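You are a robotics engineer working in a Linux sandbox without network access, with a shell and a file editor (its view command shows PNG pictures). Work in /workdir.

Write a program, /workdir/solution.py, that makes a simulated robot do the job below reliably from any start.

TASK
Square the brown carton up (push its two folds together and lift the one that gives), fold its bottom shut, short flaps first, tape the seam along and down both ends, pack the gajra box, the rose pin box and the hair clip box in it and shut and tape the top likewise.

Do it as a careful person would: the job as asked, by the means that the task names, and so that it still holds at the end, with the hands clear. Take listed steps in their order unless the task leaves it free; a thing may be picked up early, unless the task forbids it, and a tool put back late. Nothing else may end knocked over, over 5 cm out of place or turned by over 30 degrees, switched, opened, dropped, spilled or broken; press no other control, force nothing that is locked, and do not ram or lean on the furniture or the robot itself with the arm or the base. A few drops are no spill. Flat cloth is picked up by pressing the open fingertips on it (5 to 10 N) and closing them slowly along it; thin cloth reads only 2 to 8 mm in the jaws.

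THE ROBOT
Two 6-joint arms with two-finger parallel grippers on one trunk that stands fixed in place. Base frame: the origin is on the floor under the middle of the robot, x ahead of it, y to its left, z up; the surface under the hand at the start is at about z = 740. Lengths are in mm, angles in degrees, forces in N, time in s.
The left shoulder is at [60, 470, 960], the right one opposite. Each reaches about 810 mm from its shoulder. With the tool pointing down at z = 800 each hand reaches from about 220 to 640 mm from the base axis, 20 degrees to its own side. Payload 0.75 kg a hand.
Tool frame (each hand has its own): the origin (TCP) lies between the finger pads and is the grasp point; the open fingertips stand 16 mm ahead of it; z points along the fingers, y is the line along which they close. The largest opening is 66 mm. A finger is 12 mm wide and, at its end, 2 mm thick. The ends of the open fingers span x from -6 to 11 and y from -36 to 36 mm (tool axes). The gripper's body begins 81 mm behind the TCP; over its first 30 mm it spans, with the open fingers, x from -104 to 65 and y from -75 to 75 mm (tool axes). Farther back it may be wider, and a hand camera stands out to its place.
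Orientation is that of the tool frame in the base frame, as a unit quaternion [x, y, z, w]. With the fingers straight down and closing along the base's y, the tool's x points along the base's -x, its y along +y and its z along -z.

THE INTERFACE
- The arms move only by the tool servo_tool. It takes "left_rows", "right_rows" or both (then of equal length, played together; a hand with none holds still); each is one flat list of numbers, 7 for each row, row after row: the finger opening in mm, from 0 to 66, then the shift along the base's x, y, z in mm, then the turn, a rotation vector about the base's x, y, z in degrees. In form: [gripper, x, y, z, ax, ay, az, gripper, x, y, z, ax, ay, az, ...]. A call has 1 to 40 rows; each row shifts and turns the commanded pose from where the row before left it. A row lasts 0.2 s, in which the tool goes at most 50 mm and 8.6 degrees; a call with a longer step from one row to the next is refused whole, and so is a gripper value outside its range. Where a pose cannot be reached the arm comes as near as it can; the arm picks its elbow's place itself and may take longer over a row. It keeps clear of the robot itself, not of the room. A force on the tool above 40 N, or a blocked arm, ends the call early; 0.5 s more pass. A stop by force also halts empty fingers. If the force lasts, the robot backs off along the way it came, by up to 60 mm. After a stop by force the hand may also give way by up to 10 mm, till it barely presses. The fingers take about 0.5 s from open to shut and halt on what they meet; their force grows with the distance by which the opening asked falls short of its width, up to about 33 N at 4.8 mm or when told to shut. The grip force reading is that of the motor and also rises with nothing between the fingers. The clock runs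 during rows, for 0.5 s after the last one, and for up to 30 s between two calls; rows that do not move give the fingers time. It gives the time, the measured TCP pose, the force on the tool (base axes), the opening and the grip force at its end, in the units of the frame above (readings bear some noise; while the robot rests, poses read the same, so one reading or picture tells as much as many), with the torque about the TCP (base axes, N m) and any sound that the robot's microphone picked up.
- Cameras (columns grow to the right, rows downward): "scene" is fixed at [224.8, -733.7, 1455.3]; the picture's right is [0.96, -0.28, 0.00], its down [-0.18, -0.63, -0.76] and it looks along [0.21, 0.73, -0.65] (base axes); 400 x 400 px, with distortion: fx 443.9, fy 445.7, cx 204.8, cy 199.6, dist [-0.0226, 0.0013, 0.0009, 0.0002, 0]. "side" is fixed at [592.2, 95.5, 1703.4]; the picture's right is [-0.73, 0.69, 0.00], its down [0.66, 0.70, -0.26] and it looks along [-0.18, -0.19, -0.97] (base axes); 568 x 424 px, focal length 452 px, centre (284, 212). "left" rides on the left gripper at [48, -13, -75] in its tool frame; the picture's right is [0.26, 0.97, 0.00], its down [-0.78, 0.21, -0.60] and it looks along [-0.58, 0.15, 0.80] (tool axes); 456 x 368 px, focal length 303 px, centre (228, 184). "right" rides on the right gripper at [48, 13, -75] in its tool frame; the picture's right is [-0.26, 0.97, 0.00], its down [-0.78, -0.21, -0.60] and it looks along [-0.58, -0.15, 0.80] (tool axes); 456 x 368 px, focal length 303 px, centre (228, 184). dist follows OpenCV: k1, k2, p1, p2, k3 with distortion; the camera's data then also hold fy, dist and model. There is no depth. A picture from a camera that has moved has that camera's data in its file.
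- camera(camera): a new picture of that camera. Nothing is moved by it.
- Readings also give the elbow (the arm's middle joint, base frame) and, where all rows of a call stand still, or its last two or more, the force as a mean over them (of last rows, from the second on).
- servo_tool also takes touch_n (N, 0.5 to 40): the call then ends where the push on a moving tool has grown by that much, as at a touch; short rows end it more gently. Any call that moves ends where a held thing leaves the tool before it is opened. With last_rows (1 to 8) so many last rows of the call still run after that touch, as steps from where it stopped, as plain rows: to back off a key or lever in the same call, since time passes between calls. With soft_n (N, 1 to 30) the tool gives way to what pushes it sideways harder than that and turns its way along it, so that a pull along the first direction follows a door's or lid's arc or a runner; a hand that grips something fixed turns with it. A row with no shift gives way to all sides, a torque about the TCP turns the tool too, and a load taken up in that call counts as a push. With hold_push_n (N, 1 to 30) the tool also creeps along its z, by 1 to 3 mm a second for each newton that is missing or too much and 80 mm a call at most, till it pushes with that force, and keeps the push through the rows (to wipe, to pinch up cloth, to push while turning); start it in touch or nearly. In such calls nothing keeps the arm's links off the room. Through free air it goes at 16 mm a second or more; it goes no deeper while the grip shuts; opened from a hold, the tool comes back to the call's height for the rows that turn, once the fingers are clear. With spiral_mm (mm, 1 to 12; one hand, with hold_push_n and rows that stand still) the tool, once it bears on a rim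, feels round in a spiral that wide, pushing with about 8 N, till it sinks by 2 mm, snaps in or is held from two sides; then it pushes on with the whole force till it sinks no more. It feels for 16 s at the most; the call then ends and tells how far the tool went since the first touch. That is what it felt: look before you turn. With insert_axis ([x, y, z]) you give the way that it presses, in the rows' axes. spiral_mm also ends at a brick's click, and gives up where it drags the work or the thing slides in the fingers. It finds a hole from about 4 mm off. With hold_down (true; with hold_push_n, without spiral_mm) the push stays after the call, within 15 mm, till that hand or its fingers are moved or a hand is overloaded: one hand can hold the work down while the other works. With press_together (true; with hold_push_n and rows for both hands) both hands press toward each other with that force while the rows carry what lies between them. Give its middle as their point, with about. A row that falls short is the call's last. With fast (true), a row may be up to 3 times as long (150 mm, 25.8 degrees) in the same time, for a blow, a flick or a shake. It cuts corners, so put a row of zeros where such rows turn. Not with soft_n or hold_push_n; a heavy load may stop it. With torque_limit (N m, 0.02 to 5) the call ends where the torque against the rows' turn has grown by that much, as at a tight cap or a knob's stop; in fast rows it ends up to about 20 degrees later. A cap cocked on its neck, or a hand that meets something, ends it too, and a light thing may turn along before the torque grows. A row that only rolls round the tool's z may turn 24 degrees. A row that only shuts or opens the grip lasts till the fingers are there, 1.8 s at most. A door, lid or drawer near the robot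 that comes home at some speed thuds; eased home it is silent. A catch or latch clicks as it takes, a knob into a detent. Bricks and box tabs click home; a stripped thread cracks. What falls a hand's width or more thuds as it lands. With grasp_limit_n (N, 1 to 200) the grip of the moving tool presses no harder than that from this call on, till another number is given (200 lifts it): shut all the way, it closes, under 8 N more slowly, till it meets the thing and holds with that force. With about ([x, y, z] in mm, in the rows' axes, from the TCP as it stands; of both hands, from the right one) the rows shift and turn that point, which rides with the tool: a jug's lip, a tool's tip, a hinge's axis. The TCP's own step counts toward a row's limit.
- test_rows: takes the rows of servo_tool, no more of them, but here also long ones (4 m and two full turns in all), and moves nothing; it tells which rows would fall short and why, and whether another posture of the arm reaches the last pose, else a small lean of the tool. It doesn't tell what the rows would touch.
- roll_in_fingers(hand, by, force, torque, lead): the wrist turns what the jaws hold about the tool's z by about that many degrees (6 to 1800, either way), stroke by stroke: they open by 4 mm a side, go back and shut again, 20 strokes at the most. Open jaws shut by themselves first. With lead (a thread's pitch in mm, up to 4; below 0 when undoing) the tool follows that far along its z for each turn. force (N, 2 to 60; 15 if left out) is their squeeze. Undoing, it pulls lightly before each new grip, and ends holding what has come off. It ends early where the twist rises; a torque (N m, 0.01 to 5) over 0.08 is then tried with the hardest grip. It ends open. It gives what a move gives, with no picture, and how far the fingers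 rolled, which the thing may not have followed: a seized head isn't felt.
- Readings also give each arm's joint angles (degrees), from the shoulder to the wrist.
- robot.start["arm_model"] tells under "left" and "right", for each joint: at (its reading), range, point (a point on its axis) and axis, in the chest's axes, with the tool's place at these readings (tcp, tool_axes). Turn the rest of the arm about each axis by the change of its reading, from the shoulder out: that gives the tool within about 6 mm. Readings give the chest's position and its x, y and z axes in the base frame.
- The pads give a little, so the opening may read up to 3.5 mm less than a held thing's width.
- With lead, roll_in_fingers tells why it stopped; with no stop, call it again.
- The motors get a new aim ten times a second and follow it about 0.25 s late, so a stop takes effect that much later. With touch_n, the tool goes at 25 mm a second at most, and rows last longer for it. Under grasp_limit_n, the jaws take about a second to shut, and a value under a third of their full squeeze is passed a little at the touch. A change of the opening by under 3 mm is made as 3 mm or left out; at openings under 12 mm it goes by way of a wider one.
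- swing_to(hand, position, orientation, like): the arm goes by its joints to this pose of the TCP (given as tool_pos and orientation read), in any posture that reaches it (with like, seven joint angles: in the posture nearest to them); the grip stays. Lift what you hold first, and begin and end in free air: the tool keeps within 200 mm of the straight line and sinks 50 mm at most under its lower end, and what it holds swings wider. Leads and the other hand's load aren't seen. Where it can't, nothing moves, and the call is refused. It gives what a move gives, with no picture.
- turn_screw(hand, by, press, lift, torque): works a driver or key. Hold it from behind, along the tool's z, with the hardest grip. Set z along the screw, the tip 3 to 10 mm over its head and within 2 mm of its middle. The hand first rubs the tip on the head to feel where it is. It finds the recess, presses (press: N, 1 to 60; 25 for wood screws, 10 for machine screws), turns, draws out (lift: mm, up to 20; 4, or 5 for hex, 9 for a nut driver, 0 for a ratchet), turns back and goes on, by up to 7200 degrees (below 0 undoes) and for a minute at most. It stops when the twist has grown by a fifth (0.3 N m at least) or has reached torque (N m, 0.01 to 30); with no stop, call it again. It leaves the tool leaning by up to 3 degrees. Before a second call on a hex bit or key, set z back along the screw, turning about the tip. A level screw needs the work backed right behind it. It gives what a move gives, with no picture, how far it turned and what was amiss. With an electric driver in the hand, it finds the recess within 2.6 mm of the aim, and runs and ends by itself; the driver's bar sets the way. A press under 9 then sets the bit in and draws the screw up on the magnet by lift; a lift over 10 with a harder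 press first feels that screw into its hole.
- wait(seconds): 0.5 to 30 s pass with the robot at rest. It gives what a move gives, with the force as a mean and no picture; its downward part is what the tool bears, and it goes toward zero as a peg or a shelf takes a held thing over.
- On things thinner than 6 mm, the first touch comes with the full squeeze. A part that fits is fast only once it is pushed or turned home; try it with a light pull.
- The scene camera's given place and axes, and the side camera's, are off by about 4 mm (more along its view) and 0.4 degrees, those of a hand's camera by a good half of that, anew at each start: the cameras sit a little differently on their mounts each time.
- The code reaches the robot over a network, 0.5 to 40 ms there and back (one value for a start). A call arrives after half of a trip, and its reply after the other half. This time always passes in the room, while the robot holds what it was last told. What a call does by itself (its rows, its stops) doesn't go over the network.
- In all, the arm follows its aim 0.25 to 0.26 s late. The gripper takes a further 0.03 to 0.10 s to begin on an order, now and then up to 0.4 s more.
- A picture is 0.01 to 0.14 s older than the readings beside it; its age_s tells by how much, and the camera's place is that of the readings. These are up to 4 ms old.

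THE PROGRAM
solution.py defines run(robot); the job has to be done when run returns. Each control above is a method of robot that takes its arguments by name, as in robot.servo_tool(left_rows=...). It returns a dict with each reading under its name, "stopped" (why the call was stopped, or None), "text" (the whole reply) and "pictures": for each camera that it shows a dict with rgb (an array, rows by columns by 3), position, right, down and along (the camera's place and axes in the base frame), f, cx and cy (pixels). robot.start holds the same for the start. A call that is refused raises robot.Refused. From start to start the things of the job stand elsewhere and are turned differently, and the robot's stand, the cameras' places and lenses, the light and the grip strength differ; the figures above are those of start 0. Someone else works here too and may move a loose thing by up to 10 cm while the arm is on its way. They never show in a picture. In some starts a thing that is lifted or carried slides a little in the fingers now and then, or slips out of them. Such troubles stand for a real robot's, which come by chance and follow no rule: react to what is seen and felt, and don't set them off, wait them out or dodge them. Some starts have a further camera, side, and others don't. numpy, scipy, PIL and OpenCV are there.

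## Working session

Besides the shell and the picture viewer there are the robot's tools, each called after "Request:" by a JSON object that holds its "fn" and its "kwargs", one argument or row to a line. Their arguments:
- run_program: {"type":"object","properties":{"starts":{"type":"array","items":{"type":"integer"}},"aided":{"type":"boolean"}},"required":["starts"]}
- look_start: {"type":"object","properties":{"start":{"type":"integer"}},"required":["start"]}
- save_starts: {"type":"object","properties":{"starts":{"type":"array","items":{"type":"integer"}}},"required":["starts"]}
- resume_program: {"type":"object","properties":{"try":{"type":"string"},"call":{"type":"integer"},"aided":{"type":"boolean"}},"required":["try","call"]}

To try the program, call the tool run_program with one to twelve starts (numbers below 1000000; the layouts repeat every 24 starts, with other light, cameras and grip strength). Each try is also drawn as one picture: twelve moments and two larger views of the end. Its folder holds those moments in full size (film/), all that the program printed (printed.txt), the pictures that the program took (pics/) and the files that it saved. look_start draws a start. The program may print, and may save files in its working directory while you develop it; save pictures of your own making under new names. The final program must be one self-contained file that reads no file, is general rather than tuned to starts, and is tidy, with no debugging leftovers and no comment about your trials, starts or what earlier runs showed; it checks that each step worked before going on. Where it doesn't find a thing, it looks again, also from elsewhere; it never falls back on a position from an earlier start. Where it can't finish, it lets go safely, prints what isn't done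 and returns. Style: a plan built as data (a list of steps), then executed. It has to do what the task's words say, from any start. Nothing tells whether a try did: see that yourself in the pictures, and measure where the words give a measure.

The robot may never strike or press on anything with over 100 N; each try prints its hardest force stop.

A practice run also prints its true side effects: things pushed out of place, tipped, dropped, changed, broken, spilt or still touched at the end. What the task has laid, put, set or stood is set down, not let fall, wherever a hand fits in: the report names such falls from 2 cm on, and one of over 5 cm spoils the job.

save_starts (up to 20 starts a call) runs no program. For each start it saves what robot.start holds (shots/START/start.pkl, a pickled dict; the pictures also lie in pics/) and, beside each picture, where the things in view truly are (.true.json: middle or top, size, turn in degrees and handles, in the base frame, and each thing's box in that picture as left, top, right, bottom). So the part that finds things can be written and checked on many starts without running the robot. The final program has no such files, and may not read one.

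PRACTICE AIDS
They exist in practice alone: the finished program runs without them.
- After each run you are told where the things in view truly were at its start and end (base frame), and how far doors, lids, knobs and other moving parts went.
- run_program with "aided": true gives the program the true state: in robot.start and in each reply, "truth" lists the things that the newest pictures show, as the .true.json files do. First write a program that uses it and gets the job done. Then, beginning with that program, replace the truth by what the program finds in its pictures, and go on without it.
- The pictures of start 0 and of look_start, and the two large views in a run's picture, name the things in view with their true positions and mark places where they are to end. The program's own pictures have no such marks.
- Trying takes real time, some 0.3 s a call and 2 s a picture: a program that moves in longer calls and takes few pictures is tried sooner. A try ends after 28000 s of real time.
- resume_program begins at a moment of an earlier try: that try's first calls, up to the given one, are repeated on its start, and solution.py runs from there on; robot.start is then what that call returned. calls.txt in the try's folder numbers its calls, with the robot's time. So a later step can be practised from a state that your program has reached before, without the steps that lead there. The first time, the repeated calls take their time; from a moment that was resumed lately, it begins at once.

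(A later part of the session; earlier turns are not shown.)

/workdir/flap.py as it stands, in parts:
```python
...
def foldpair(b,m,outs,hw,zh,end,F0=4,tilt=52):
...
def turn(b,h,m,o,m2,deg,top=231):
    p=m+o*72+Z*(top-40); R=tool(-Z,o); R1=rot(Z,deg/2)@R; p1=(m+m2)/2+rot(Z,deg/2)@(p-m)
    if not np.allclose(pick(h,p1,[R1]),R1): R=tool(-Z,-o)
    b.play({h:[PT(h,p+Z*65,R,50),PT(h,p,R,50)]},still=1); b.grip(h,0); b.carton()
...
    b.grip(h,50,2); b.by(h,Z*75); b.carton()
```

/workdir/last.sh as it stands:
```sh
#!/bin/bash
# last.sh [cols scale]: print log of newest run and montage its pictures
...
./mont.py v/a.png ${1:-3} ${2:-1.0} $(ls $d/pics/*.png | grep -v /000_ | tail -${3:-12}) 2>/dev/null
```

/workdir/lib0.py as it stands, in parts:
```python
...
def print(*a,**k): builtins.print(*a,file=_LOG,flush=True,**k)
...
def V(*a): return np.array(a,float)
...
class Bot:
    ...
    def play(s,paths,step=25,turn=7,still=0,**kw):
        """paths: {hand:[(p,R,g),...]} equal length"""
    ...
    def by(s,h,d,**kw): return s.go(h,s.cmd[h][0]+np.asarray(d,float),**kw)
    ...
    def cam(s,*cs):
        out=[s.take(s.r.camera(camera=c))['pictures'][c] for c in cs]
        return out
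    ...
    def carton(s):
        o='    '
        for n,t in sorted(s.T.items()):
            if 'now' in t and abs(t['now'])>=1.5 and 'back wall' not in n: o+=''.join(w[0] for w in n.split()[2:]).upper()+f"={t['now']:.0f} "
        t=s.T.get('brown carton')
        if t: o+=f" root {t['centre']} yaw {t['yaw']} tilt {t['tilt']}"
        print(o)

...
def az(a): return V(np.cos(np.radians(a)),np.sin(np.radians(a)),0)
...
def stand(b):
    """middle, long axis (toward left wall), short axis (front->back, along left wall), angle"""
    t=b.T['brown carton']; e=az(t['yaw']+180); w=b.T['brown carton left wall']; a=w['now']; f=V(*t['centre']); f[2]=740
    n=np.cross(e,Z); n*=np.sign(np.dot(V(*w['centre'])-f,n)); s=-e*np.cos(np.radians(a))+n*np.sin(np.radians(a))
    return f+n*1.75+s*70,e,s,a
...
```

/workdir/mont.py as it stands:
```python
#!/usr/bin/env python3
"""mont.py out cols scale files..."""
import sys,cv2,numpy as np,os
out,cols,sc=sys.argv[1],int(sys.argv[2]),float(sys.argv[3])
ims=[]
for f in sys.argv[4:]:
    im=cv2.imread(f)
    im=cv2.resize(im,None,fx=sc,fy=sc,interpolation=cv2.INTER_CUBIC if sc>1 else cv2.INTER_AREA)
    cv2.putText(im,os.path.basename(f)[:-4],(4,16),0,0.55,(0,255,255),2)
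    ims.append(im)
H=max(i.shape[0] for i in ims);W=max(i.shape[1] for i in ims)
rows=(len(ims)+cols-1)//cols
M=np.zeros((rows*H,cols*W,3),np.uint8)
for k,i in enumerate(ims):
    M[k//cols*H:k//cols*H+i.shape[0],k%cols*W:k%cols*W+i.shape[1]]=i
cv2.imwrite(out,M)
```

Request:
{"fn": "resume_program", "kwargs": {
  "try": "021_start12",
  "call": 78,
  "aided": true
}}

```text
start 12: the program crashed; ended at 242 s after 9 calls; force stops 0; side effects: none; picture: runs/027_start12/film.png
truly, at the start (base frame, mm): brown carton middle [443.0, -66.0, 742.0], turned -90.0 degrees; gajra box middle [363.0, 180.0, 758.0], turned 73.0 degrees; brown carton inside top [403.0, -66.0, 813.0], turned -90.0 degrees; rose pin box middle [469.0, 170.0, 755.0], turned 72.0 degrees; hair clip box middle [594.0, 182.0, 757.0], turned -57.0 degrees; brown carton back bottom flap middle [362.0, -206.0, 751.0], turned to 0.0 degrees (shut 90.0, open 0.0); brown carton front bottom flap middle [362.0, -66.0, 742.0], turned to 0.0 degrees (shut 90.0, open 0.0); brown carton left bottom flap middle [366.0, -36.0, 748.0], turned to 0.0 degrees (shut 90.0, open 0.0); brown carton back wall middle [443.0, -206.0, 751.0], turned to 178.0 degrees (shut 90.0, open 0.0); brown carton left wall middle [443.0, -36.0, 748.0], turned to 2.0 degrees (shut 90.0, open 0.0); brown carton back top flap middle [524.0, -206.0, 751.0], turned to 0.0 degrees (shut 90.0, open 0.0); brown carton front top flap middle [524.0, -66.0, 742.0], turned to 0.0 degrees (shut 90.0, open 0.0); brown carton left top flap middle [520.0, -36.0, 748.0], turned to 0.0 degrees (shut 90.0, open 0.0); red tape gun middle [462.0, -437.0, 769.0], turned 2.0 degrees
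truly, at the end (base frame, mm): brown carton middle [426.0, 17.0, 856.0], turned 138.0 degrees; gajra box middle [363.0, 180.0, 758.0], turned 72.0 degrees; brown carton inside top [378.0, -37.0, 896.0], turned 138.0 degrees; rose pin box middle [469.0, 170.0, 755.0], turned 72.0 degrees; hair clip box middle [594.0, 182.0, 757.0], turned -57.0 degrees; brown carton back bottom flap middle [315.0, -74.0, 938.0], turned to 1.4 degrees (shut 90.0, open 0.0); brown carton left bottom flap middle [446.0, -97.0, 934.0], turned to -0.0 degrees (shut 90.0, open 0.0); brown carton back wall middle [315.0, -74.0, 856.0], turned to 99.5 degrees (shut 90.0, open 0.0); brown carton right bottom flap middle [295.0, 38.0, 934.0], turned to 1.4 degrees (shut 90.0, open 0.0); brown carton front bottom flap middle [426.0, 17.0, 938.0], turned to 0.2 degrees (shut 90.0, open 0.0); brown carton left wall middle [446.0, -97.0, 856.0], turned to 80.5 degrees (shut 90.0, open 0.0); brown carton right wall middle [294.0, 39.0, 856.0], turned to 80.5 degrees (shut 90.0, open 0.0); brown carton back top flap middle [315.0, -75.0, 775.0], turned to -0.3 degrees (shut 90.0, open 0.0); brown carton left top flap middle [446.0, -97.0, 779.0], turned to 0.0 degrees (shut 90.0, open 0.0); brown carton right top flap middle [294.0, 39.0, 779.0], turned to -0.0 degrees (shut 90.0, open 0.0); brown carton front top flap middle [425.0, 16.0, 775.0], turned to 0.9 degrees (shut 90.0, open 0.0)
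truly, parts that move: brown carton back bottom flap turns from 90 (shut) to 0 (open) degrees: 0 at the start, 0 to 3 on the way, 1.4 at the end; brown carton front bottom flap turns from 90 (shut) to 0 (open) degrees: 0 at the start, 0 to 0.2 on the way, 0.2 at the end; brown carton left bottom flap turns from 90 (shut) to 0 (open) degrees: 0 at the start, 0 to 0 on the way, -0 at the end; brown carton back wall turns from 90 (shut) to 0 (open) degrees: 178 at the start, 90 to 178 on the way, 99.5 at the end; brown carton left wall turns from 90 (shut) to 0 (open) degrees: 2 at the start, 2 to 90 on the way, 80.5 at the end; brown carton back top flap turns from 90 (shut) to 0 (open) degrees: 0 at the start, -0.5 to 0.3 on the way, -0.3 at the end; brown carton front top flap turns from 90 (shut) to 0 (open) degrees: 0 at the start, 0 to 0.9 on the way, 0.9 at the end; brown carton left top flap turns from 90 (shut) to 0 (open) degrees: 0 at the start, 0 to 0 on the way, 0 at the end
Traceback (most recent call last):
  File "solution.py", line 189, in run
    foldpair(b,m,{'left':-e,'right':e},100,158,98,4,60); b.cam('side')
    ~~~~~~~~^^^^^^^^^^^^^^^^^^^^^^^^^^^^^^^^^^^^^^^^^^^
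  File "solution.py", line 167, in foldpair
    b.play({h:[fp(h,0,0,22,95)] for h in HANDS})
               ~~^^^^^^^^^^^^^
  File "solution.py", line 164, in fp
    return PT(h,m+o*hw+Z*zh+r*(Z*np.cos(a)-o*np.sin(a))+(7+off)*n,Rs[h],66,-n*F)
  File "solution.py", line 121, in PT
    return (*lean(h,np.asarray(t,float)-R[:,2]*16,R,F),g)
             ~~~~^^^^^^^^^^^^^^^^^^^^^^^^^^^^^^^^^^^^^
  File "solution.py", line 118, in lean
    q=ik(h,p,R); dq=np.degrees(jac(h,q)[:3].T@np.asarray(F,float)/KQ)
                               ~~~^^^^^
  File "solution.py", line 111, in jac
    p,R,_,_=fk(h,q); J=np.zeros((6,6))
            ~~^^^^^
  File "solution.py", line 20, in fk
    R=rot(Z,s*q[0])@rot(Y,q[1]); e=SH[h]+R@V(60,0,300)
              ~^^^
TypeError: 'NoneType' object is not subscriptable
```

```bash
cd /workdir; ./last.sh 3 1.0 6
```

```text
runs/027_start12
[362.  -30.3 740. ] [0.7 0.7 0. ] [ 0.7 -0.7  0. ] 90.0
    BBF=3 LW=87 RW=87  root [321.0, 19.0, 856.0] yaw -136.0 tilt 90
    LW=80 RW=80  root [426.0, 17.0, 856.0] yaw 138.0 tilt 90
[370.  -27.9 740. ] [ 0.7 -0.7  0. ] [-0.8 -0.6  0. ] 80.5
[array([  76.1,    2. ,  131.1, -104.3,   30.1,  125.2]), array([  22.3,   63.6,   24. ,   58.2,  113.4, -101.3])]
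```

View /workdir/v/a.png

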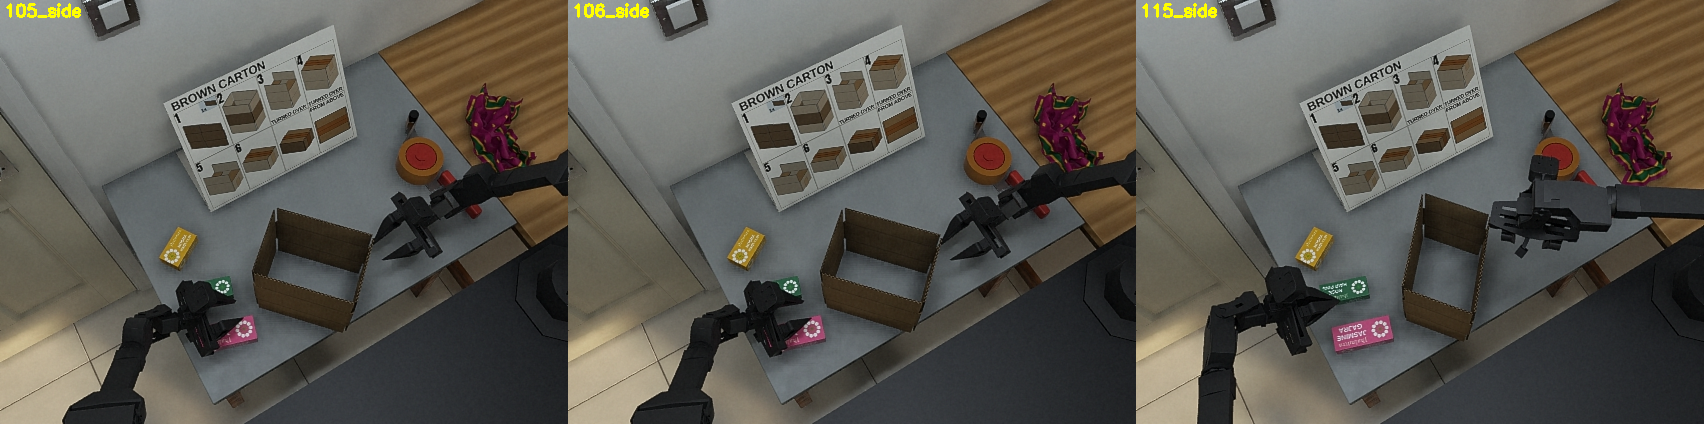

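```bash
cd /workdir && ls && cat lib0.py
```

```text
dry.py
e1.py
e10.py
e10b.py
e2.py
e3.py
e4.py
e5.py
e6.py
e7.py
e8.py
e9.py
flap.py
gun.py
last.sh
lay.py
lib0.py
log.txt
mk.sh
mont.py
pics
runs
scan.py
shots
sil.py
solution.py
start0
v
vis.py
import numpy as np, json, pickle, time, builtins
_LOG=open('log.txt','a')
def print(*a,**k): builtins.print(*a,file=_LOG,flush=True,**k)
from scipy.spatial.transform import Rotation as Rot
np.set_printoptions(precision=1,suppress=True,linewidth=200)
HANDS=('left','right')
X,Y,Z=np.eye(3)
DOWN=np.array([[-1,0,0],[0,1,0],[0,0,-1.]])
def V(*a): return np.array(a,float)
def unit(v): v=np.asarray(v,float); return v/np.linalg.norm(v)
def rot(axis,deg): return Rot.from_rotvec(unit(axis)*np.radians(deg)).as_matrix()
def rvec(R): return Rot.from_matrix(R).as_rotvec(degrees=True)
def rmat(v): return Rot.from_rotvec(v,degrees=True).as_matrix()
def tool(z,y):
    z=unit(z); y=unit(np.asarray(y,float)-z*np.dot(y,z)); return np.column_stack([np.cross(y,z),y,z])
SH={'left':V(60,470,960),'right':V(60,-470,960)}
def fk(h,q):
    """q: 6 angles (waist, shoulder, elbow, roll, pitch, rotate) as read"""
    s=-1 if h=='left' else 1
    R=rot(Z,s*q[0])@rot(Y,q[1]); e=SH[h]+R@V(60,0,300)
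    R=R@rot(Y,q[2]-90); w=e+R@V(300,0,0)
    R=R@rot(X,s*q[3])@rot(Y,q[4])@rot(X,s*q[5])
    return w+R@V(199.7,0,0),R@np.array([[0,0,1],[0,1,0],[-1,0,0.]]),e,w
LIM=np.array([[-175,175],[-104,70],[2,178],[-175,175],[-105,126],[-175,175.]])
def ik(h,p,R,flip=False):
    s=-1 if h=='left' else 1
    w=p-R[:,2]*199.7-SH[h]; a=np.degrees(np.arctan2(w[1],w[0])); r=np.hypot(w[0],w[1]); D=np.hypot(r,w[2])
    L1=np.hypot(60,300); L2=300
    if D>L1+L2-1: return None
    A=np.degrees(np.arccos((L1*L1+D*D-L2*L2)/(2*L1*D))); B=np.degrees(np.arccos((L1*L1+L2*L2-D*D)/(2*L1*L2)))
    off=np.degrees(np.arctan2(60,300))
    q2=90-np.degrees(np.arctan2(w[2],r))-A-off; q3=180-B+off
    M=(rot(Z,a)@rot(Y,q2+q3-90)).T@R@np.array([[0,0,1],[0,1,0],[-1,0,0.]]).T
    q5=np.degrees(np.arccos(np.clip(M[0,0],-1,1))); q4=np.degrees(np.arctan2(M[1,0],-M[2,0])); q6=np.degrees(np.arctan2(M[0,1],M[0,2]))
    if flip: q5=-q5; q4=(q4+360)%360-180; q6=(q6+360)%360-180
    return V(s*a,q2,q3,s*q4,q5,s*q6)
class Bot:
    def __init__(s,robot):
        s.r=robot; s.last=robot.start; s.T={}
        s.take(robot.start)
        s.cmd={h:s.pose(h) for h in HANDS}
        s.g={h:(66. if s.last[h+'_grip_width']>64 else s.last[h+'_grip_width'] if s.last[h+'_finger_force']<3 else 0.) for h in HANDS}
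        s.log=[]
    def take(s,r):
        if 'left_tool_pos' in r: s.last=r
        for t in r.get('truth',[]): s.T[t['name']]=t
        return r
    def pose(s,h): return V(*s.last[h+'_tool_pos']),Rot.from_quat(s.last[h+'_orientation']).as_matrix()
    def force(s,h): return V(*s.last.get(h+'_mean force',s.last[h+'_ft_force']))
    def q(s,h): return np.delete(V(*s.last[h+'_joint angles']),2)
    def play(s,paths,step=25,turn=7,still=0,**kw):
        """paths: {hand:[(p,R,g),...]} equal length"""
        n=len(next(iter(paths.values()))); rows={h:[] for h in paths}; cur={h:s.cmd[h] for h in paths}; ends=[]
        for i in range(n):
            d={h:(np.asarray(paths[h][i][0],float)-cur[h][0],rvec(paths[h][i][1]@cur[h][1].T)) for h in paths}
            k=int(max(max(np.linalg.norm(a)/step,np.linalg.norm(b)/turn) for a,b in d.values())-1e-6)+1
            for h in paths:
                g=paths[h][i][2] if len(paths[h][i])>2 and paths[h][i][2] is not None else s.g[h]
                s.g[h]=g
                rows[h]+=[[g,*(d[h][0]/k),*(d[h][1]/k)]]*k; cur[h]=(np.asarray(paths[h][i][0],float),paths[h][i][1])
        for h in paths: rows[h]+=[[s.g[h],0,0,0,0,0,0]]*still
        N=len(rows[h])
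        for a in range(0,N,40):
            r=s.take(s.r.servo_tool(**{h+'_rows':[float(x) for row in rows[h][a:a+40] for x in row] for h in paths},**kw))
            extra={k:v for k,v in r.items() if k not in('text','truth','pictures','stopped','time_s') and not k.startswith(('left_','right_','chest','left joints','right joints'))}
            extra.pop('stops so far',0)
            if extra and not r['stopped']: print('   extra',extra)
            if r['stopped'] or any('out of reach' in k for k in r):
                msg=str(r['stopped']); print('   STOPPED',msg[:60] if "row's line" in msg else msg)
                if "row's line" in msg:
                    k=int(msg.split('row ')[1].split()[0])+a
                    for h in paths:
                        p,R=s.cmd[h]; pts=[(p,R)]
                        for row in rows[h][:k]: p=p+row[1:4]; R=rmat(row[4:])@R; pts.append((p,R))
                        d=V(*rows[h][k-1][1:4]); m=s.pose(h)[0]
                        if np.linalg.norm(d)>1e-6: d=unit(d); p=p+d*np.dot(m-p,d)
                        s.cmd[h]=(p,R)
                else:
                    for h in paths: s.cmd[h]=s.pose(h)
                return r
        for h in paths: s.cmd[h]=cur[h]
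        s.log.append(({h:s.cmd[h] for h in HANDS},{k:v for k,v in r.items() if k not in('text','pictures')})); pickle.dump(s.log,open('data.pkl','wb'))
        return r
    def go(s,h,p=None,R=None,g=None,**kw):
        return s.play({h:[(s.cmd[h][0] if p is None else p,s.cmd[h][1] if R is None else R,g)]},**kw)
    def by(s,h,d,**kw): return s.go(h,s.cmd[h][0]+np.asarray(d,float),**kw)
    def grip(s,h,g,n=4,**kw): return s.go(h,g=g,still=n,**kw)
    def cam(s,*cs):
        out=[s.take(s.r.camera(camera=c))['pictures'][c] for c in cs]
        return out
    def show(s,tag=''):
        o=f"[{s.last['time_s']:.1f}] {tag}:"
        for h in HANDS:
            p,R=s.pose(h); o+=f" {h[0].upper()} {p.round().astype(int)} e{(p-s.cmd[h][0]).round().astype(int)} F{s.force(h).round().astype(int)} g{s.last[h+'_grip_width']:.0f}"
        print(o)
    def carton(s):
        o='    '
        for n,t in sorted(s.T.items()):
            if 'now' in t and abs(t['now'])>=1.5 and 'back wall' not in n: o+=''.join(w[0] for w in n.split()[2:]).upper()+f"={t['now']:.0f} "
        t=s.T.get('brown carton')
        if t: o+=f" root {t['centre']} yaw {t['yaw']} tilt {t['tilt']}"
        print(o)

def flatframe(b):
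    t=b.T['brown carton left wall']; v=-V(*t['axis']); v[2]=0; v=unit(v); u=np.cross(Z,v)
    piv=V(*t['pivot']); c=piv+u*(-30); c[2]=740
    return c,u,v
def tipgo(b,h,tip,R,g=None,**kw): return b.go(h,np.asarray(tip,float)-R[:,2]*16,R,g,**kw)
def tip(b,h): p,R=b.pose(h); return p+R[:,2]*16
def jac(h,q):
    p,R,_,_=fk(h,q); J=np.zeros((6,6))
    for i in range(6):
        d=np.zeros(6); d[i]=1e-3; p2,R2,_,_=fk(h,q+d)
        J[:3,i]=(p2-p)/1000/np.radians(1e-3); J[3:,i]=rvec(R2@R.T)/1e-3
    return J
KQ=V(60,250,220,30,100,30)
def lean(h,p,R,F):
    q=ik(h,p,R); dq=np.degrees(jac(h,q)[:3].T@np.asarray(F,float)/KQ)
    return fk(h,q+dq)[:2]
def PT(h,t,R,g=None,F=(0,0,0)):
    return (*lean(h,np.asarray(t,float)-R[:,2]*16,R,F),g)
def camat(h,target,along,dist,down):
    """tool pose so that the hand camera looks at target"""
    s=-1 if h=='left' else 1
    cp=V(48,13*s,-75); al=unit(V(-.58,-.15*s,.80)); dn=V(-.78,-.21*s,-.60); dn=unit(dn-al*np.dot(al,dn))
    C=np.column_stack([np.cross(dn,al),dn,al]); a=unit(along); d=unit(np.asarray(down,float)-a*np.dot(a,down))
    R=np.column_stack([np.cross(d,a),d,a])@C.T
    return target-a*dist-R@cp,R
def frontframe(b):
    t=b.T['brown carton front bottom flap']; u=V(*t['axis']); u=u*np.sign(u[1]); u[2]=0; u=unit(u); v=np.cross(u,Z)
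    c=V(*t['pivot'])+v*45.5; c[2]=740
    return c,u,v
def az(a): return V(np.cos(np.radians(a)),np.sin(np.radians(a)),0)
def slerp(A,B,t): return rmat(rvec(B@A.T)*t)@A
def wall(b):
    for n in ('left','right'):
        t=b.T.get(f'brown carton {n} wall')
        if t: return t['now']
def stand(b):
    """middle, long axis (toward left wall), short axis (front->back, along left wall), angle"""
    t=b.T['brown carton']; e=az(t['yaw']+180); w=b.T['brown carton left wall']; a=w['now']; f=V(*t['centre']); f[2]=740
    n=np.cross(e,Z); n*=np.sign(np.dot(V(*w['centre'])-f,n)); s=-e*np.cos(np.radians(a))+n*np.sin(np.radians(a))
    return f+n*1.75+s*70,e,s,a
def inward(d,tilt):
    """tool pointing along horizontal d, tilted from the vertical, D405 up"""
    z=unit(d)*np.sin(np.radians(tilt))-Z*np.cos(np.radians(tilt)); return tool(z,np.cross(Z,d))
def okq(h,p,R):
    q=ik(h,p,R); return q is not None and np.all(q>LIM[:,0]) and np.all(q<LIM[:,1])
def pick(h,t,Rs):
    """the variant (rolled by 180) with the smaller wrist roll"""
    c=[R@K for R in Rs for K in (np.eye(3),rot(Z,180))]
    return min(c,key=lambda R:abs(ik(h,t-R[:,2]*16,R)[5]))
```

```bash
cd /workdir && cat flap.py gun.py e10.py last.sh mk.sh dry.py
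```

```text
def other(h): return 'left' if h=='right' else 'right'
def prod(h,o,t,at,skew=15):
    side=Y if h=='left' else -Y
    a=np.degrees(np.arcsin(np.cross(o,side)[2])); o=rot(Z,np.clip(a,-skew,skew)*(1 if o[0]>0 else -.9))@o
    z=-Z*np.cos(np.radians(t))-o*np.sin(np.radians(t))
    R=tool(z,o)
    return pick(h,at,[R])
def foldpair(b,m,outs,hw,zh,end,F0=4,tilt=52):
    Rs={h:inward(-outs[h],tilt) for h in HANDS}
    def fp(h,A,F=0,off=0,r=47):
        o=outs[h]; a=np.radians(A); n=o*np.cos(a)+Z*np.sin(a)
        return PT(h,m+o*hw+Z*zh+r*(Z*np.cos(a)-o*np.sin(a))+(7+off)*n,Rs[h],66,-n*F)
    def stop(h,F=0,off=0): o=outs[h]; return PT(h,m+o*(hw+7+off)+Z*(zh-14),Rs[h],66,-o*F)
    print([ik(h,*fp(h,0,0,30)[:2]) for h in HANDS])
    b.play({h:[fp(h,0,0,22,95)] for h in HANDS})
    for h in ('right','left'):
        k=other(h)
        b.play({h:[fp(h,0,0,18)],k:[stop(k,0,18)]},still=1)
        b.play({h:[fp(h,0,0)],k:[stop(k,0)]},step=8,still=1); b.carton()
        for AA in ([0,10,20],[30,45],[60,75],[90,end]):
            b.play({h:[fp(h,A,F0) for A in AA],k:[stop(k,F0*max(0,np.cos(np.radians(A)))) for A in AA]},step=5,still=2); b.show(f'fold {AA[-1]}'); b.carton()
        b.cam('side')
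        b.play({h:[fp(h,end,0,35),PT(h,m+outs[h]*(hw+30)+Z*(zh+40),Rs[h])],k:[stop(k,0,10),stop(k,0,18)]},step=15); b.carton()
    b.play({h:[fp(h,0,0,22,95)] for h in HANDS})
def turn(b,h,m,o,m2,deg,top=231):
    p=m+o*72+Z*(top-40); R=tool(-Z,o); R1=rot(Z,deg/2)@R; p1=(m+m2)/2+rot(Z,deg/2)@(p-m)
    if not np.allclose(pick(h,p1,[R1]),R1): R=tool(-Z,-o)
    b.play({h:[PT(h,p+Z*65,R,50),PT(h,p,R,50)]},still=1); b.grip(h,0); b.carton()
    b.play({h:[PT(h,m+(m2-m)*f+rot(Z,deg*f)@(p-m)+Z*dz,rot(Z,deg*f)@R) for f,dz in((0,30),(.33,30),(.66,30),(1,30),(1,2))]},step=15,turn=6,still=2)
    b.grip(h,50,2); b.by(h,Z*75); b.carton()
GRIPX=-62
def gunG(t,phi):
    """gun axes for travel direction t, handle leaning forward by phi"""
    gx=-Z*np.cos(np.radians(phi))-t*np.sin(np.radians(phi)); gz=np.cross(Z,t)
    return np.column_stack([gx,np.cross(gz,gx),gz])
GOFF=V(GRIPX-141.5,32.5,-10)
def gunpose(roller,t,phi,F=None):
    G=gunG(t,phi); return roller+G@GOFF,G@DOWN
def rollerof(b):
    p,R=b.pose('right'); return p-R@DOWN@GOFF
def takegun(b):
    T=b.T['red tape gun']; G=rot(Z,T['yaw']); p=V(*T['centre'])+G@V(GRIPX,-18,0); R=G@DOWN
    b.go('right',V(p[0],p[1],900),R,66); b.go('right',V(p[0],p[1],810),R,55,still=2)
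    b.by('right',(p-b.pose('right')[0])*[1,1,0],still=2)
    b.cam('right')
    b.by('right',[0,0,-70],touch_n=6,step=4); b.show('down')
    b.by('right',[0,0,5]); b.grip('right',0,6); b.show('gripped'); print(b.last['right_grip_width'],b.last['right_finger_force'])
    b.cam('right')
    b.by('right',[0,0,100],step=10,still=3); b.show('lifted'); print(b.T['red tape gun'])
    b.cam('right')
def truegun(b):
    """gun axes and roller from truth (centre, handle, tilt) and the tool's y"""
    T=b.T['red tape gun']; c=V(*T['centre']); d=c-V(*T['handles'][0]); R=b.pose('right')[1]
    G0=R@DOWN; y=np.radians(T['yaw'])
    from scipy.optimize import least_squares
    def f(w):
        G=rmat(w)@G0
        return np.r_[G@V(93.7,17.8,0)-d,(np.degrees(np.arccos(G[2,2]))-T['tilt'])*1.5,0.3*np.dot(w,G0[:,0])]
    G=rmat(least_squares(f,V(0,0,0)).x)@G0
    return c+G@V(141.5,-50.5,0),G
class Held:
    def __init__(s,b):
        s.b=b; s.update()
    def update(s):
        r,G=truegun(s.b); p,R=s.b.pose('right'); s.off=G.T@(p-r); s.rel=G.T@R
    def pose(s,roller,t,phi,F=(0,0,0)):
        G=gunG(t,phi); return lean('right',roller+G@s.off,G@s.rel,F)
    def show(s,tag):
        r,G=truegun(s.b); p,R=s.b.pose('right')
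        print(f"[{s.b.last['time_s']:.0f}] {tag} roller {r.round()} gx {(G[:,0]*100).round()} gz {(G[:,2]*100).round()} slip {rvec((G.T@R@s.rel.T).T).round()} F {s.b.force('right').round()} g {s.b.last['right_grip_width']}")
def run(robot):
    b=Bot(robot); b.cam('side'); m,e,s,a=stand(b); print(m,e,s,a)
    b.play({h:[(b.cmd[h][0]+V(0,k*60,160),b.cmd[h][1],0)] for h,k in (('left',1),('right',-1))})
    turn(b,'right',m,s,V(345,-5,740),-45-np.degrees(np.arctan2(e[1],e[0]))); b.by('right',-Y*100); b.cam('side')
    m,e,s,a=stand(b); print(m,e,s,a)
    if e[1]>0: m,e,s=V(345,-5,740),az(-45),az(-135)
    foldpair(b,m,{'left':-e,'right':e},100,158,98,4,60); b.cam('side')
    if stand(b)[1][1]<0: m,e,s,a=stand(b); print(m,e,s,a)
    foldpair(b,m,{'left':-s,'right':s},70,162,94,6,50)
    b.cam('side','scene'); b.carton()
#!/bin/bash
# last.sh [cols scale]: print log of newest run and montage its pictures
d=$(ls -d runs/* | tail -1); echo $d; cat $d/log.txt | sed -E "s/ L \[[^]]*\] e\[[^]]*\] F\[[^]]*\] g[0-9]+/${L:-&}/" | cut -c1-${W:-200} | tail -${N:-80}
./mont.py v/a.png ${1:-3} ${2:-1.0} $(ls $d/pics/*.png | grep -v /000_ | tail -${3:-12}) 2>/dev/null
#!/bin/bash
cat "$@" > /workdir/solution.py
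#!/usr/bin/env python3
"""dry.py RUN [index]: run solution.py on an ideal arm with frozen truth; report poses out of reach"""
import sys,pickle,glob,os,builtins,numpy as np
d=glob.glob(f'runs/{int(sys.argv[1]):03d}_*')[0]; L=pickle.load(open(d+'/data.pkl','rb')); k=int(sys.argv[2]) if len(sys.argv)>2 else len(L)-1
T={}
for _,r in L[:k+1]:
    for t in r.get('truth',[]): T[t['name']]=t
src=open('solution.py').read(); os.chdir('/tmp'); G={}; exec(src,G); G['print']=lambda *a,**k:None
ik,LIM,Rot,rmat=G['ik'],G['LIM'],G['Rot'],G['rmat']
class Fake:
    def __init__(s): s.start=dict(L[k][1],truth=list(T.values()),pictures={},text=''); s.st=dict(s.start); s.n=0; s.lo={}; s.hi={}
    def camera(s,camera): s.n+=1; return dict(truth=list(T.values()),pictures={camera:None})
    def wait(s,seconds): s.n+=1; return s.st
    def servo_tool(s,**kw):
        s.n+=1; st=dict(s.st)
        for h in('left','right'):
            p=np.array(st[h+'_tool_pos']); R=Rot.from_quat(st[h+'_orientation']).as_matrix(); bad=None; q0=ik(h,p,R)
            for row in np.reshape(kw.get(h+'_rows',[]),(-1,7)):
                p=p+row[1:4]; R=rmat(row[4:])@R; q=ik(h,p,R)
                if q is None or (q<LIM[:,0]).any() or (q>LIM[:,1]).any() or q[4]>112 or q[4]<12 or q[2]>146 or (q0 is not None and abs(q-q0).max()>40): bad=(p.round(),None if q is None else q.round())
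                q0=q
            if bad: builtins.print('call',s.n,h,*bad)
            st[h+'_tool_pos']=list(p); st[h+'_orientation']=list(Rot.from_matrix(R).as_quat())
        st['stopped']=None; s.st=st; return st
f=Fake(); G['run'](f); builtins.print('dry ok',f.n,'calls')
```

```bash
cd /workdir && cat > e11.py <<'E'
def run(robot):
    b=Bot(robot); b.cam('side'); m,e,s,a=stand(b); print(m,e,s,a)
    b.play({h:[(b.cmd[h][0]+V(0,k*60,160),b.cmd[h][1],0)] for h,k in (('left',1),('right',-1))})
    turn(b,'right',m,s,V(370,0,740),85-np.degrees(np.arctan2(e[1],e[0]))); b.by('right',-Y*100); b.cam('side')
    m,e,s,a=stand(b); print(m,e,s,a)
    if e[1]<.8: m,e,s=V(370,0,740),az(85),az(-5)
    foldpair(b,m,{'left':e,'right':-e},100,158,98,4,60); b.cam('side','scene'); b.carton()
E
./mk.sh lib0.py flap.py e11.py; ./dry.py 21
```

```text
Traceback (most recent call last):
  File "/workdir/./dry.py", line 25, in <module>
    f=Fake(); G['run'](f); builtins.print('dry ok',f.n,'calls')
              ~~~~~~~~^^^
  File "<string>", line 186, in run
  File "<string>", line 181, in turn
  File "<string>", line 121, in PT
  File "<string>", line 118, in lean
  File "<string>", line 111, in jac
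  File "<string>", line 20, in fk
TypeError: 'NoneType' object is not subscriptable
```

Request:
{"fn": "resume_program", "kwargs": {
  "try": "021_start12",
  "call": 78,
  "aided": true
}}

```text
start 12: the program crashed; ended at 234 s after 4 calls; force stops 0; side effects: carton back bottom is still touched; picture: runs/028_start12/film.png
truly, at the start (base frame, mm): brown carton middle [443.0, -66.0, 742.0], turned -90.0 degrees; gajra box middle [363.0, 180.0, 758.0], turned 73.0 degrees; brown carton inside top [403.0, -66.0, 813.0], turned -90.0 degrees; rose pin box middle [469.0, 170.0, 755.0], turned 72.0 degrees; hair clip box middle [594.0, 182.0, 757.0], turned -57.0 degrees; brown carton back bottom flap middle [362.0, -206.0, 751.0], turned to 0.0 degrees (shut 90.0, open 0.0); brown carton front bottom flap middle [362.0, -66.0, 742.0], turned to 0.0 degrees (shut 90.0, open 0.0); brown carton left bottom flap middle [366.0, -36.0, 748.0], turned to 0.0 degrees (shut 90.0, open 0.0); brown carton back wall middle [443.0, -206.0, 751.0], turned to 178.0 degrees (shut 90.0, open 0.0); brown carton left wall middle [443.0, -36.0, 748.0], turned to 2.0 degrees (shut 90.0, open 0.0); brown carton back top flap middle [524.0, -206.0, 751.0], turned to 0.0 degrees (shut 90.0, open 0.0); brown carton front top flap middle [524.0, -66.0, 742.0], turned to 0.0 degrees (shut 90.0, open 0.0); brown carton left top flap middle [520.0, -36.0, 748.0], turned to 0.0 degrees (shut 90.0, open 0.0); red tape gun middle [462.0, -437.0, 769.0], turned 2.0 degrees
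truly, at the end (base frame, mm): brown carton middle [321.0, 20.0, 856.0], turned -136.0 degrees; gajra box middle [363.0, 180.0, 758.0], turned 72.0 degrees; brown carton inside top [371.0, -32.0, 896.0], turned -136.0 degrees; rose pin box middle [469.0, 170.0, 755.0], turned 72.0 degrees; hair clip box middle [594.0, 182.0, 757.0], turned -57.0 degrees; brown carton back bottom flap middle [414.0, -87.0, 938.0], turned to 3.0 degrees (shut 90.0, open 0.0); brown carton back wall middle [416.0, -88.0, 856.0], turned to 93.1 degrees (shut 90.0, open 0.0); brown carton right bottom flap middle [296.0, -105.0, 934.0], turned to 1.4 degrees (shut 90.0, open 0.0); brown carton left bottom flap middle [441.0, 37.0, 934.0], turned to 0.0 degrees (shut 90.0, open 0.0); brown carton front bottom flap middle [321.0, 20.0, 938.0], turned to 0.2 degrees (shut 90.0, open 0.0); brown carton right wall middle [295.0, -105.0, 856.0], turned to 86.9 degrees (shut 90.0, open 0.0); brown carton left wall middle [441.0, 37.0, 856.0], turned to 86.9 degrees (shut 90.0, open 0.0); brown carton back top flap middle [416.0, -88.0, 775.0], turned to 0.3 degrees (shut 90.0, open 0.0); brown carton right top flap middle [295.0, -105.0, 779.0], turned to -0.0 degrees (shut 90.0, open 0.0); brown carton left top flap middle [441.0, 37.0, 779.0], turned to 0.0 degrees (shut 90.0, open 0.0); brown carton front top flap middle [321.0, 20.0, 775.0], turned to 0.5 degrees (shut 90.0, open 0.0)
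truly, parts that move: brown carton back bottom flap turns from 90 (shut) to 0 (open) degrees: 0 at the start, 0 to 3 on the way, 3 at the end; brown carton front bottom flap turns from 90 (shut) to 0 (open) degrees: 0 at the start, 0 to 0.2 on the way, 0.2 at the end; brown carton left bottom flap turns from 90 (shut) to 0 (open) degrees: 0 at the start, 0 to 0 on the way, 0 at the end; brown carton back wall turns from 90 (shut) to 0 (open) degrees: 178 at the start, 90 to 178 on the way, 93.1 at the end; brown carton left wall turns from 90 (shut) to 0 (open) degrees: 2 at the start, 2 to 90 on the way, 86.9 at the end; brown carton back top flap turns from 90 (shut) to 0 (open) degrees: 0 at the start, 0 to 0.3 on the way, 0.3 at the end; brown carton front top flap turns from 90 (shut) to 0 (open) degrees: 0 at the start, 0 to 0.5 on the way, 0.5 at the end; brown carton left top flap turns from 90 (shut) to 0 (open) degrees: 0 at the start, 0 to 0 on the way, 0 at the end
Traceback (most recent call last):
  File "solution.py", line 186, in run
    turn(b,'right',m,s,V(370,0,740),85-np.degrees(np.arctan2(e[1],e[0]))); b.by('right',-Y*100); b.cam('side')
    ~~~~^^^^^^^^^^^^^^^^^^^^^^^^^^^^^^^^^^^^^^^^^^^^^^^^^^^^^^^^^^^^^^^^^
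  File "solution.py", line 181, in turn
    b.play({h:[PT(h,m+(m2-m)*f+rot(Z,deg*f)@(p-m)+Z*dz,rot(Z,deg*f)@R) for f,dz in((0,30),(.33,30),(.66,30),(1,30),(1,2))]},step=15,turn=6,still=2)
               ~~^^^^^^^^^^^^^^^^^^^^^^^^^^^^^^^^^^^^^^^^^^^^^^^^^^^^^
  File "solution.py", line 121, in PT
    return (*lean(h,np.asarray(t,float)-R[:,2]*16,R,F),g)
             ~~~~^^^^^^^^^^^^^^^^^^^^^^^^^^^^^^^^^^^^^
  File "solution.py", line 118, in lean
    q=ik(h,p,R); dq=np.degrees(jac(h,q)[:3].T@np.asarray(F,float)/KQ)
                               ~~~^^^^^
  File "solution.py", line 111, in jac
    p,R,_,_=fk(h,q); J=np.zeros((6,6))
            ~~^^^^^
  File "solution.py", line 20, in fk
    R=rot(Z,s*q[0])@rot(Y,q[1]); e=SH[h]+R@V(60,0,300)
              ~^^^
TypeError: 'NoneType' object is not subscriptable
```

```bash
cd /workdir && ./last.sh 3 0.8 6
```

```text
runs/028_start12
[362.  -30.3 740. ] [0.7 0.7 0. ] [ 0.7 -0.7  0. ] 90.0
    BBF=3 LW=87 RW=87  root [321.0, 20.0, 856.0] yaw -136.0 tilt 90
```

```bash
cd /workdir && sed -i 's/V(370,0,740)/V(330,-25,740)/g' e11.py && ./mk.sh lib0.py flap.py e11.py; ./dry.py 21 2>&1 | tail -5
```

```text
call 7 right [ 402.  -31. 1024.] None
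dry ok 29 calls
```

```bash
cd /workdir && sed -i 's/V(330,-25,740)/V(322,-40,740)/g' e11.py && ./mk.sh lib0.py flap.py e11.py; ./dry.py 21 2>&1 | tail -5
```

```text
dry ok 29 calls
```

Request:
{"fn": "resume_program", "kwargs": {
  "try": "021_start12",
  "call": 78,
  "aided": true
}}

```text
start 12: the program ran to its end; ended at 272 s after 29 calls; force stops 0; side effects: none; picture: runs/029_start12/film.png
truly, at the start (base frame, mm): brown carton middle [443.0, -66.0, 742.0], turned -90.0 degrees; gajra box middle [363.0, 180.0, 758.0], turned 73.0 degrees; brown carton inside top [403.0, -66.0, 813.0], turned -90.0 degrees; rose pin box middle [469.0, 170.0, 755.0], turned 72.0 degrees; hair clip box middle [594.0, 182.0, 757.0], turned -57.0 degrees; brown carton back bottom flap middle [362.0, -206.0, 751.0], turned to 0.0 degrees (shut 90.0, open 0.0); brown carton front bottom flap middle [362.0, -66.0, 742.0], turned to 0.0 degrees (shut 90.0, open 0.0); brown carton left bottom flap middle [366.0, -36.0, 748.0], turned to 0.0 degrees (shut 90.0, open 0.0); brown carton back wall middle [443.0, -206.0, 751.0], turned to 178.0 degrees (shut 90.0, open 0.0); brown carton left wall middle [443.0, -36.0, 748.0], turned to 2.0 degrees (shut 90.0, open 0.0); brown carton back top flap middle [524.0, -206.0, 751.0], turned to 0.0 degrees (shut 90.0, open 0.0); brown carton front top flap middle [524.0, -66.0, 742.0], turned to 0.0 degrees (shut 90.0, open 0.0); brown carton left top flap middle [520.0, -36.0, 748.0], turned to 0.0 degrees (shut 90.0, open 0.0); red tape gun middle [462.0, -437.0, 769.0], turned 2.0 degrees
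truly, at the end (base frame, mm): brown carton middle [288.0, -95.0, 856.0], turned -37.0 degrees; gajra box middle [363.0, 180.0, 758.0], turned 72.0 degrees; brown carton inside top [332.0, -38.0, 896.0], turned -37.0 degrees; rose pin box middle [469.0, 170.0, 755.0], turned 72.0 degrees; hair clip box middle [594.0, 182.0, 757.0], turned -57.0 degrees; brown carton front bottom flap middle [288.0, -95.0, 938.0], turned to 0.2 degrees (shut 90.0, open 0.0); brown carton left bottom flap middle [271.0, 1.0, 934.0], turned to 0.1 degrees (shut 90.0, open 0.0); brown carton right bottom flap middle [431.0, -123.0, 934.0], turned to 1.3 degrees (shut 90.0, open 0.0); brown carton back bottom flap middle [414.0, -29.0, 938.0], turned to 1.4 degrees (shut 90.0, open 0.0); brown carton left wall middle [271.0, 1.0, 856.0], turned to 64.4 degrees (shut 90.0, open 0.0); brown carton right wall middle [432.0, -124.0, 856.0], turned to 64.4 degrees (shut 90.0, open 0.0); brown carton back wall middle [415.0, -28.0, 856.0], turned to 115.6 degrees (shut 90.0, open 0.0); brown carton front top flap middle [288.0, -95.0, 775.0], turned to -0.4 degrees (shut 90.0, open 0.0); brown carton left top flap middle [271.0, 1.0, 779.0], turned to 0.0 degrees (shut 90.0, open 0.0); brown carton right top flap middle [432.0, -124.0, 779.0], turned to -0.0 degrees (shut 90.0, open 0.0); brown carton back top flap middle [415.0, -29.0, 775.0], turned to 0.7 degrees (shut 90.0, open 0.0)
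truly, parts that move: brown carton back bottom flap turns from 90 (shut) to 0 (open) degrees: 0 at the start, 0 to 2.8 on the way, 1.4 at the end; brown carton front bottom flap turns from 90 (shut) to 0 (open) degrees: 0 at the start, 0 to 0.2 on the way, 0.2 at the end; brown carton left bottom flap turns from 90 (shut) to 0 (open) degrees: 0 at the start, 0 to 0.1 on the way, 0.1 at the end; brown carton back wall turns from 90 (shut) to 0 (open) degrees: 178 at the start, 90 to 178 on the way, 115.6 at the end; brown carton left wall turns from 90 (shut) to 0 (open) degrees: 2 at the start, 2 to 90 on the way, 64.4 at the end; brown carton back top flap turns from 90 (shut) to 0 (open) degrees: 0 at the start, 0 to 0.8 on the way, 0.7 at the end; brown carton front top flap turns from 90 (shut) to 0 (open) degrees: 0 at the start, -0.5 to 1 on the way, -0.4 at the end; brown carton left top flap turns from 90 (shut) to 0 (open) degrees: 0 at the start, 0 to 0 on the way, 0 at the end
```

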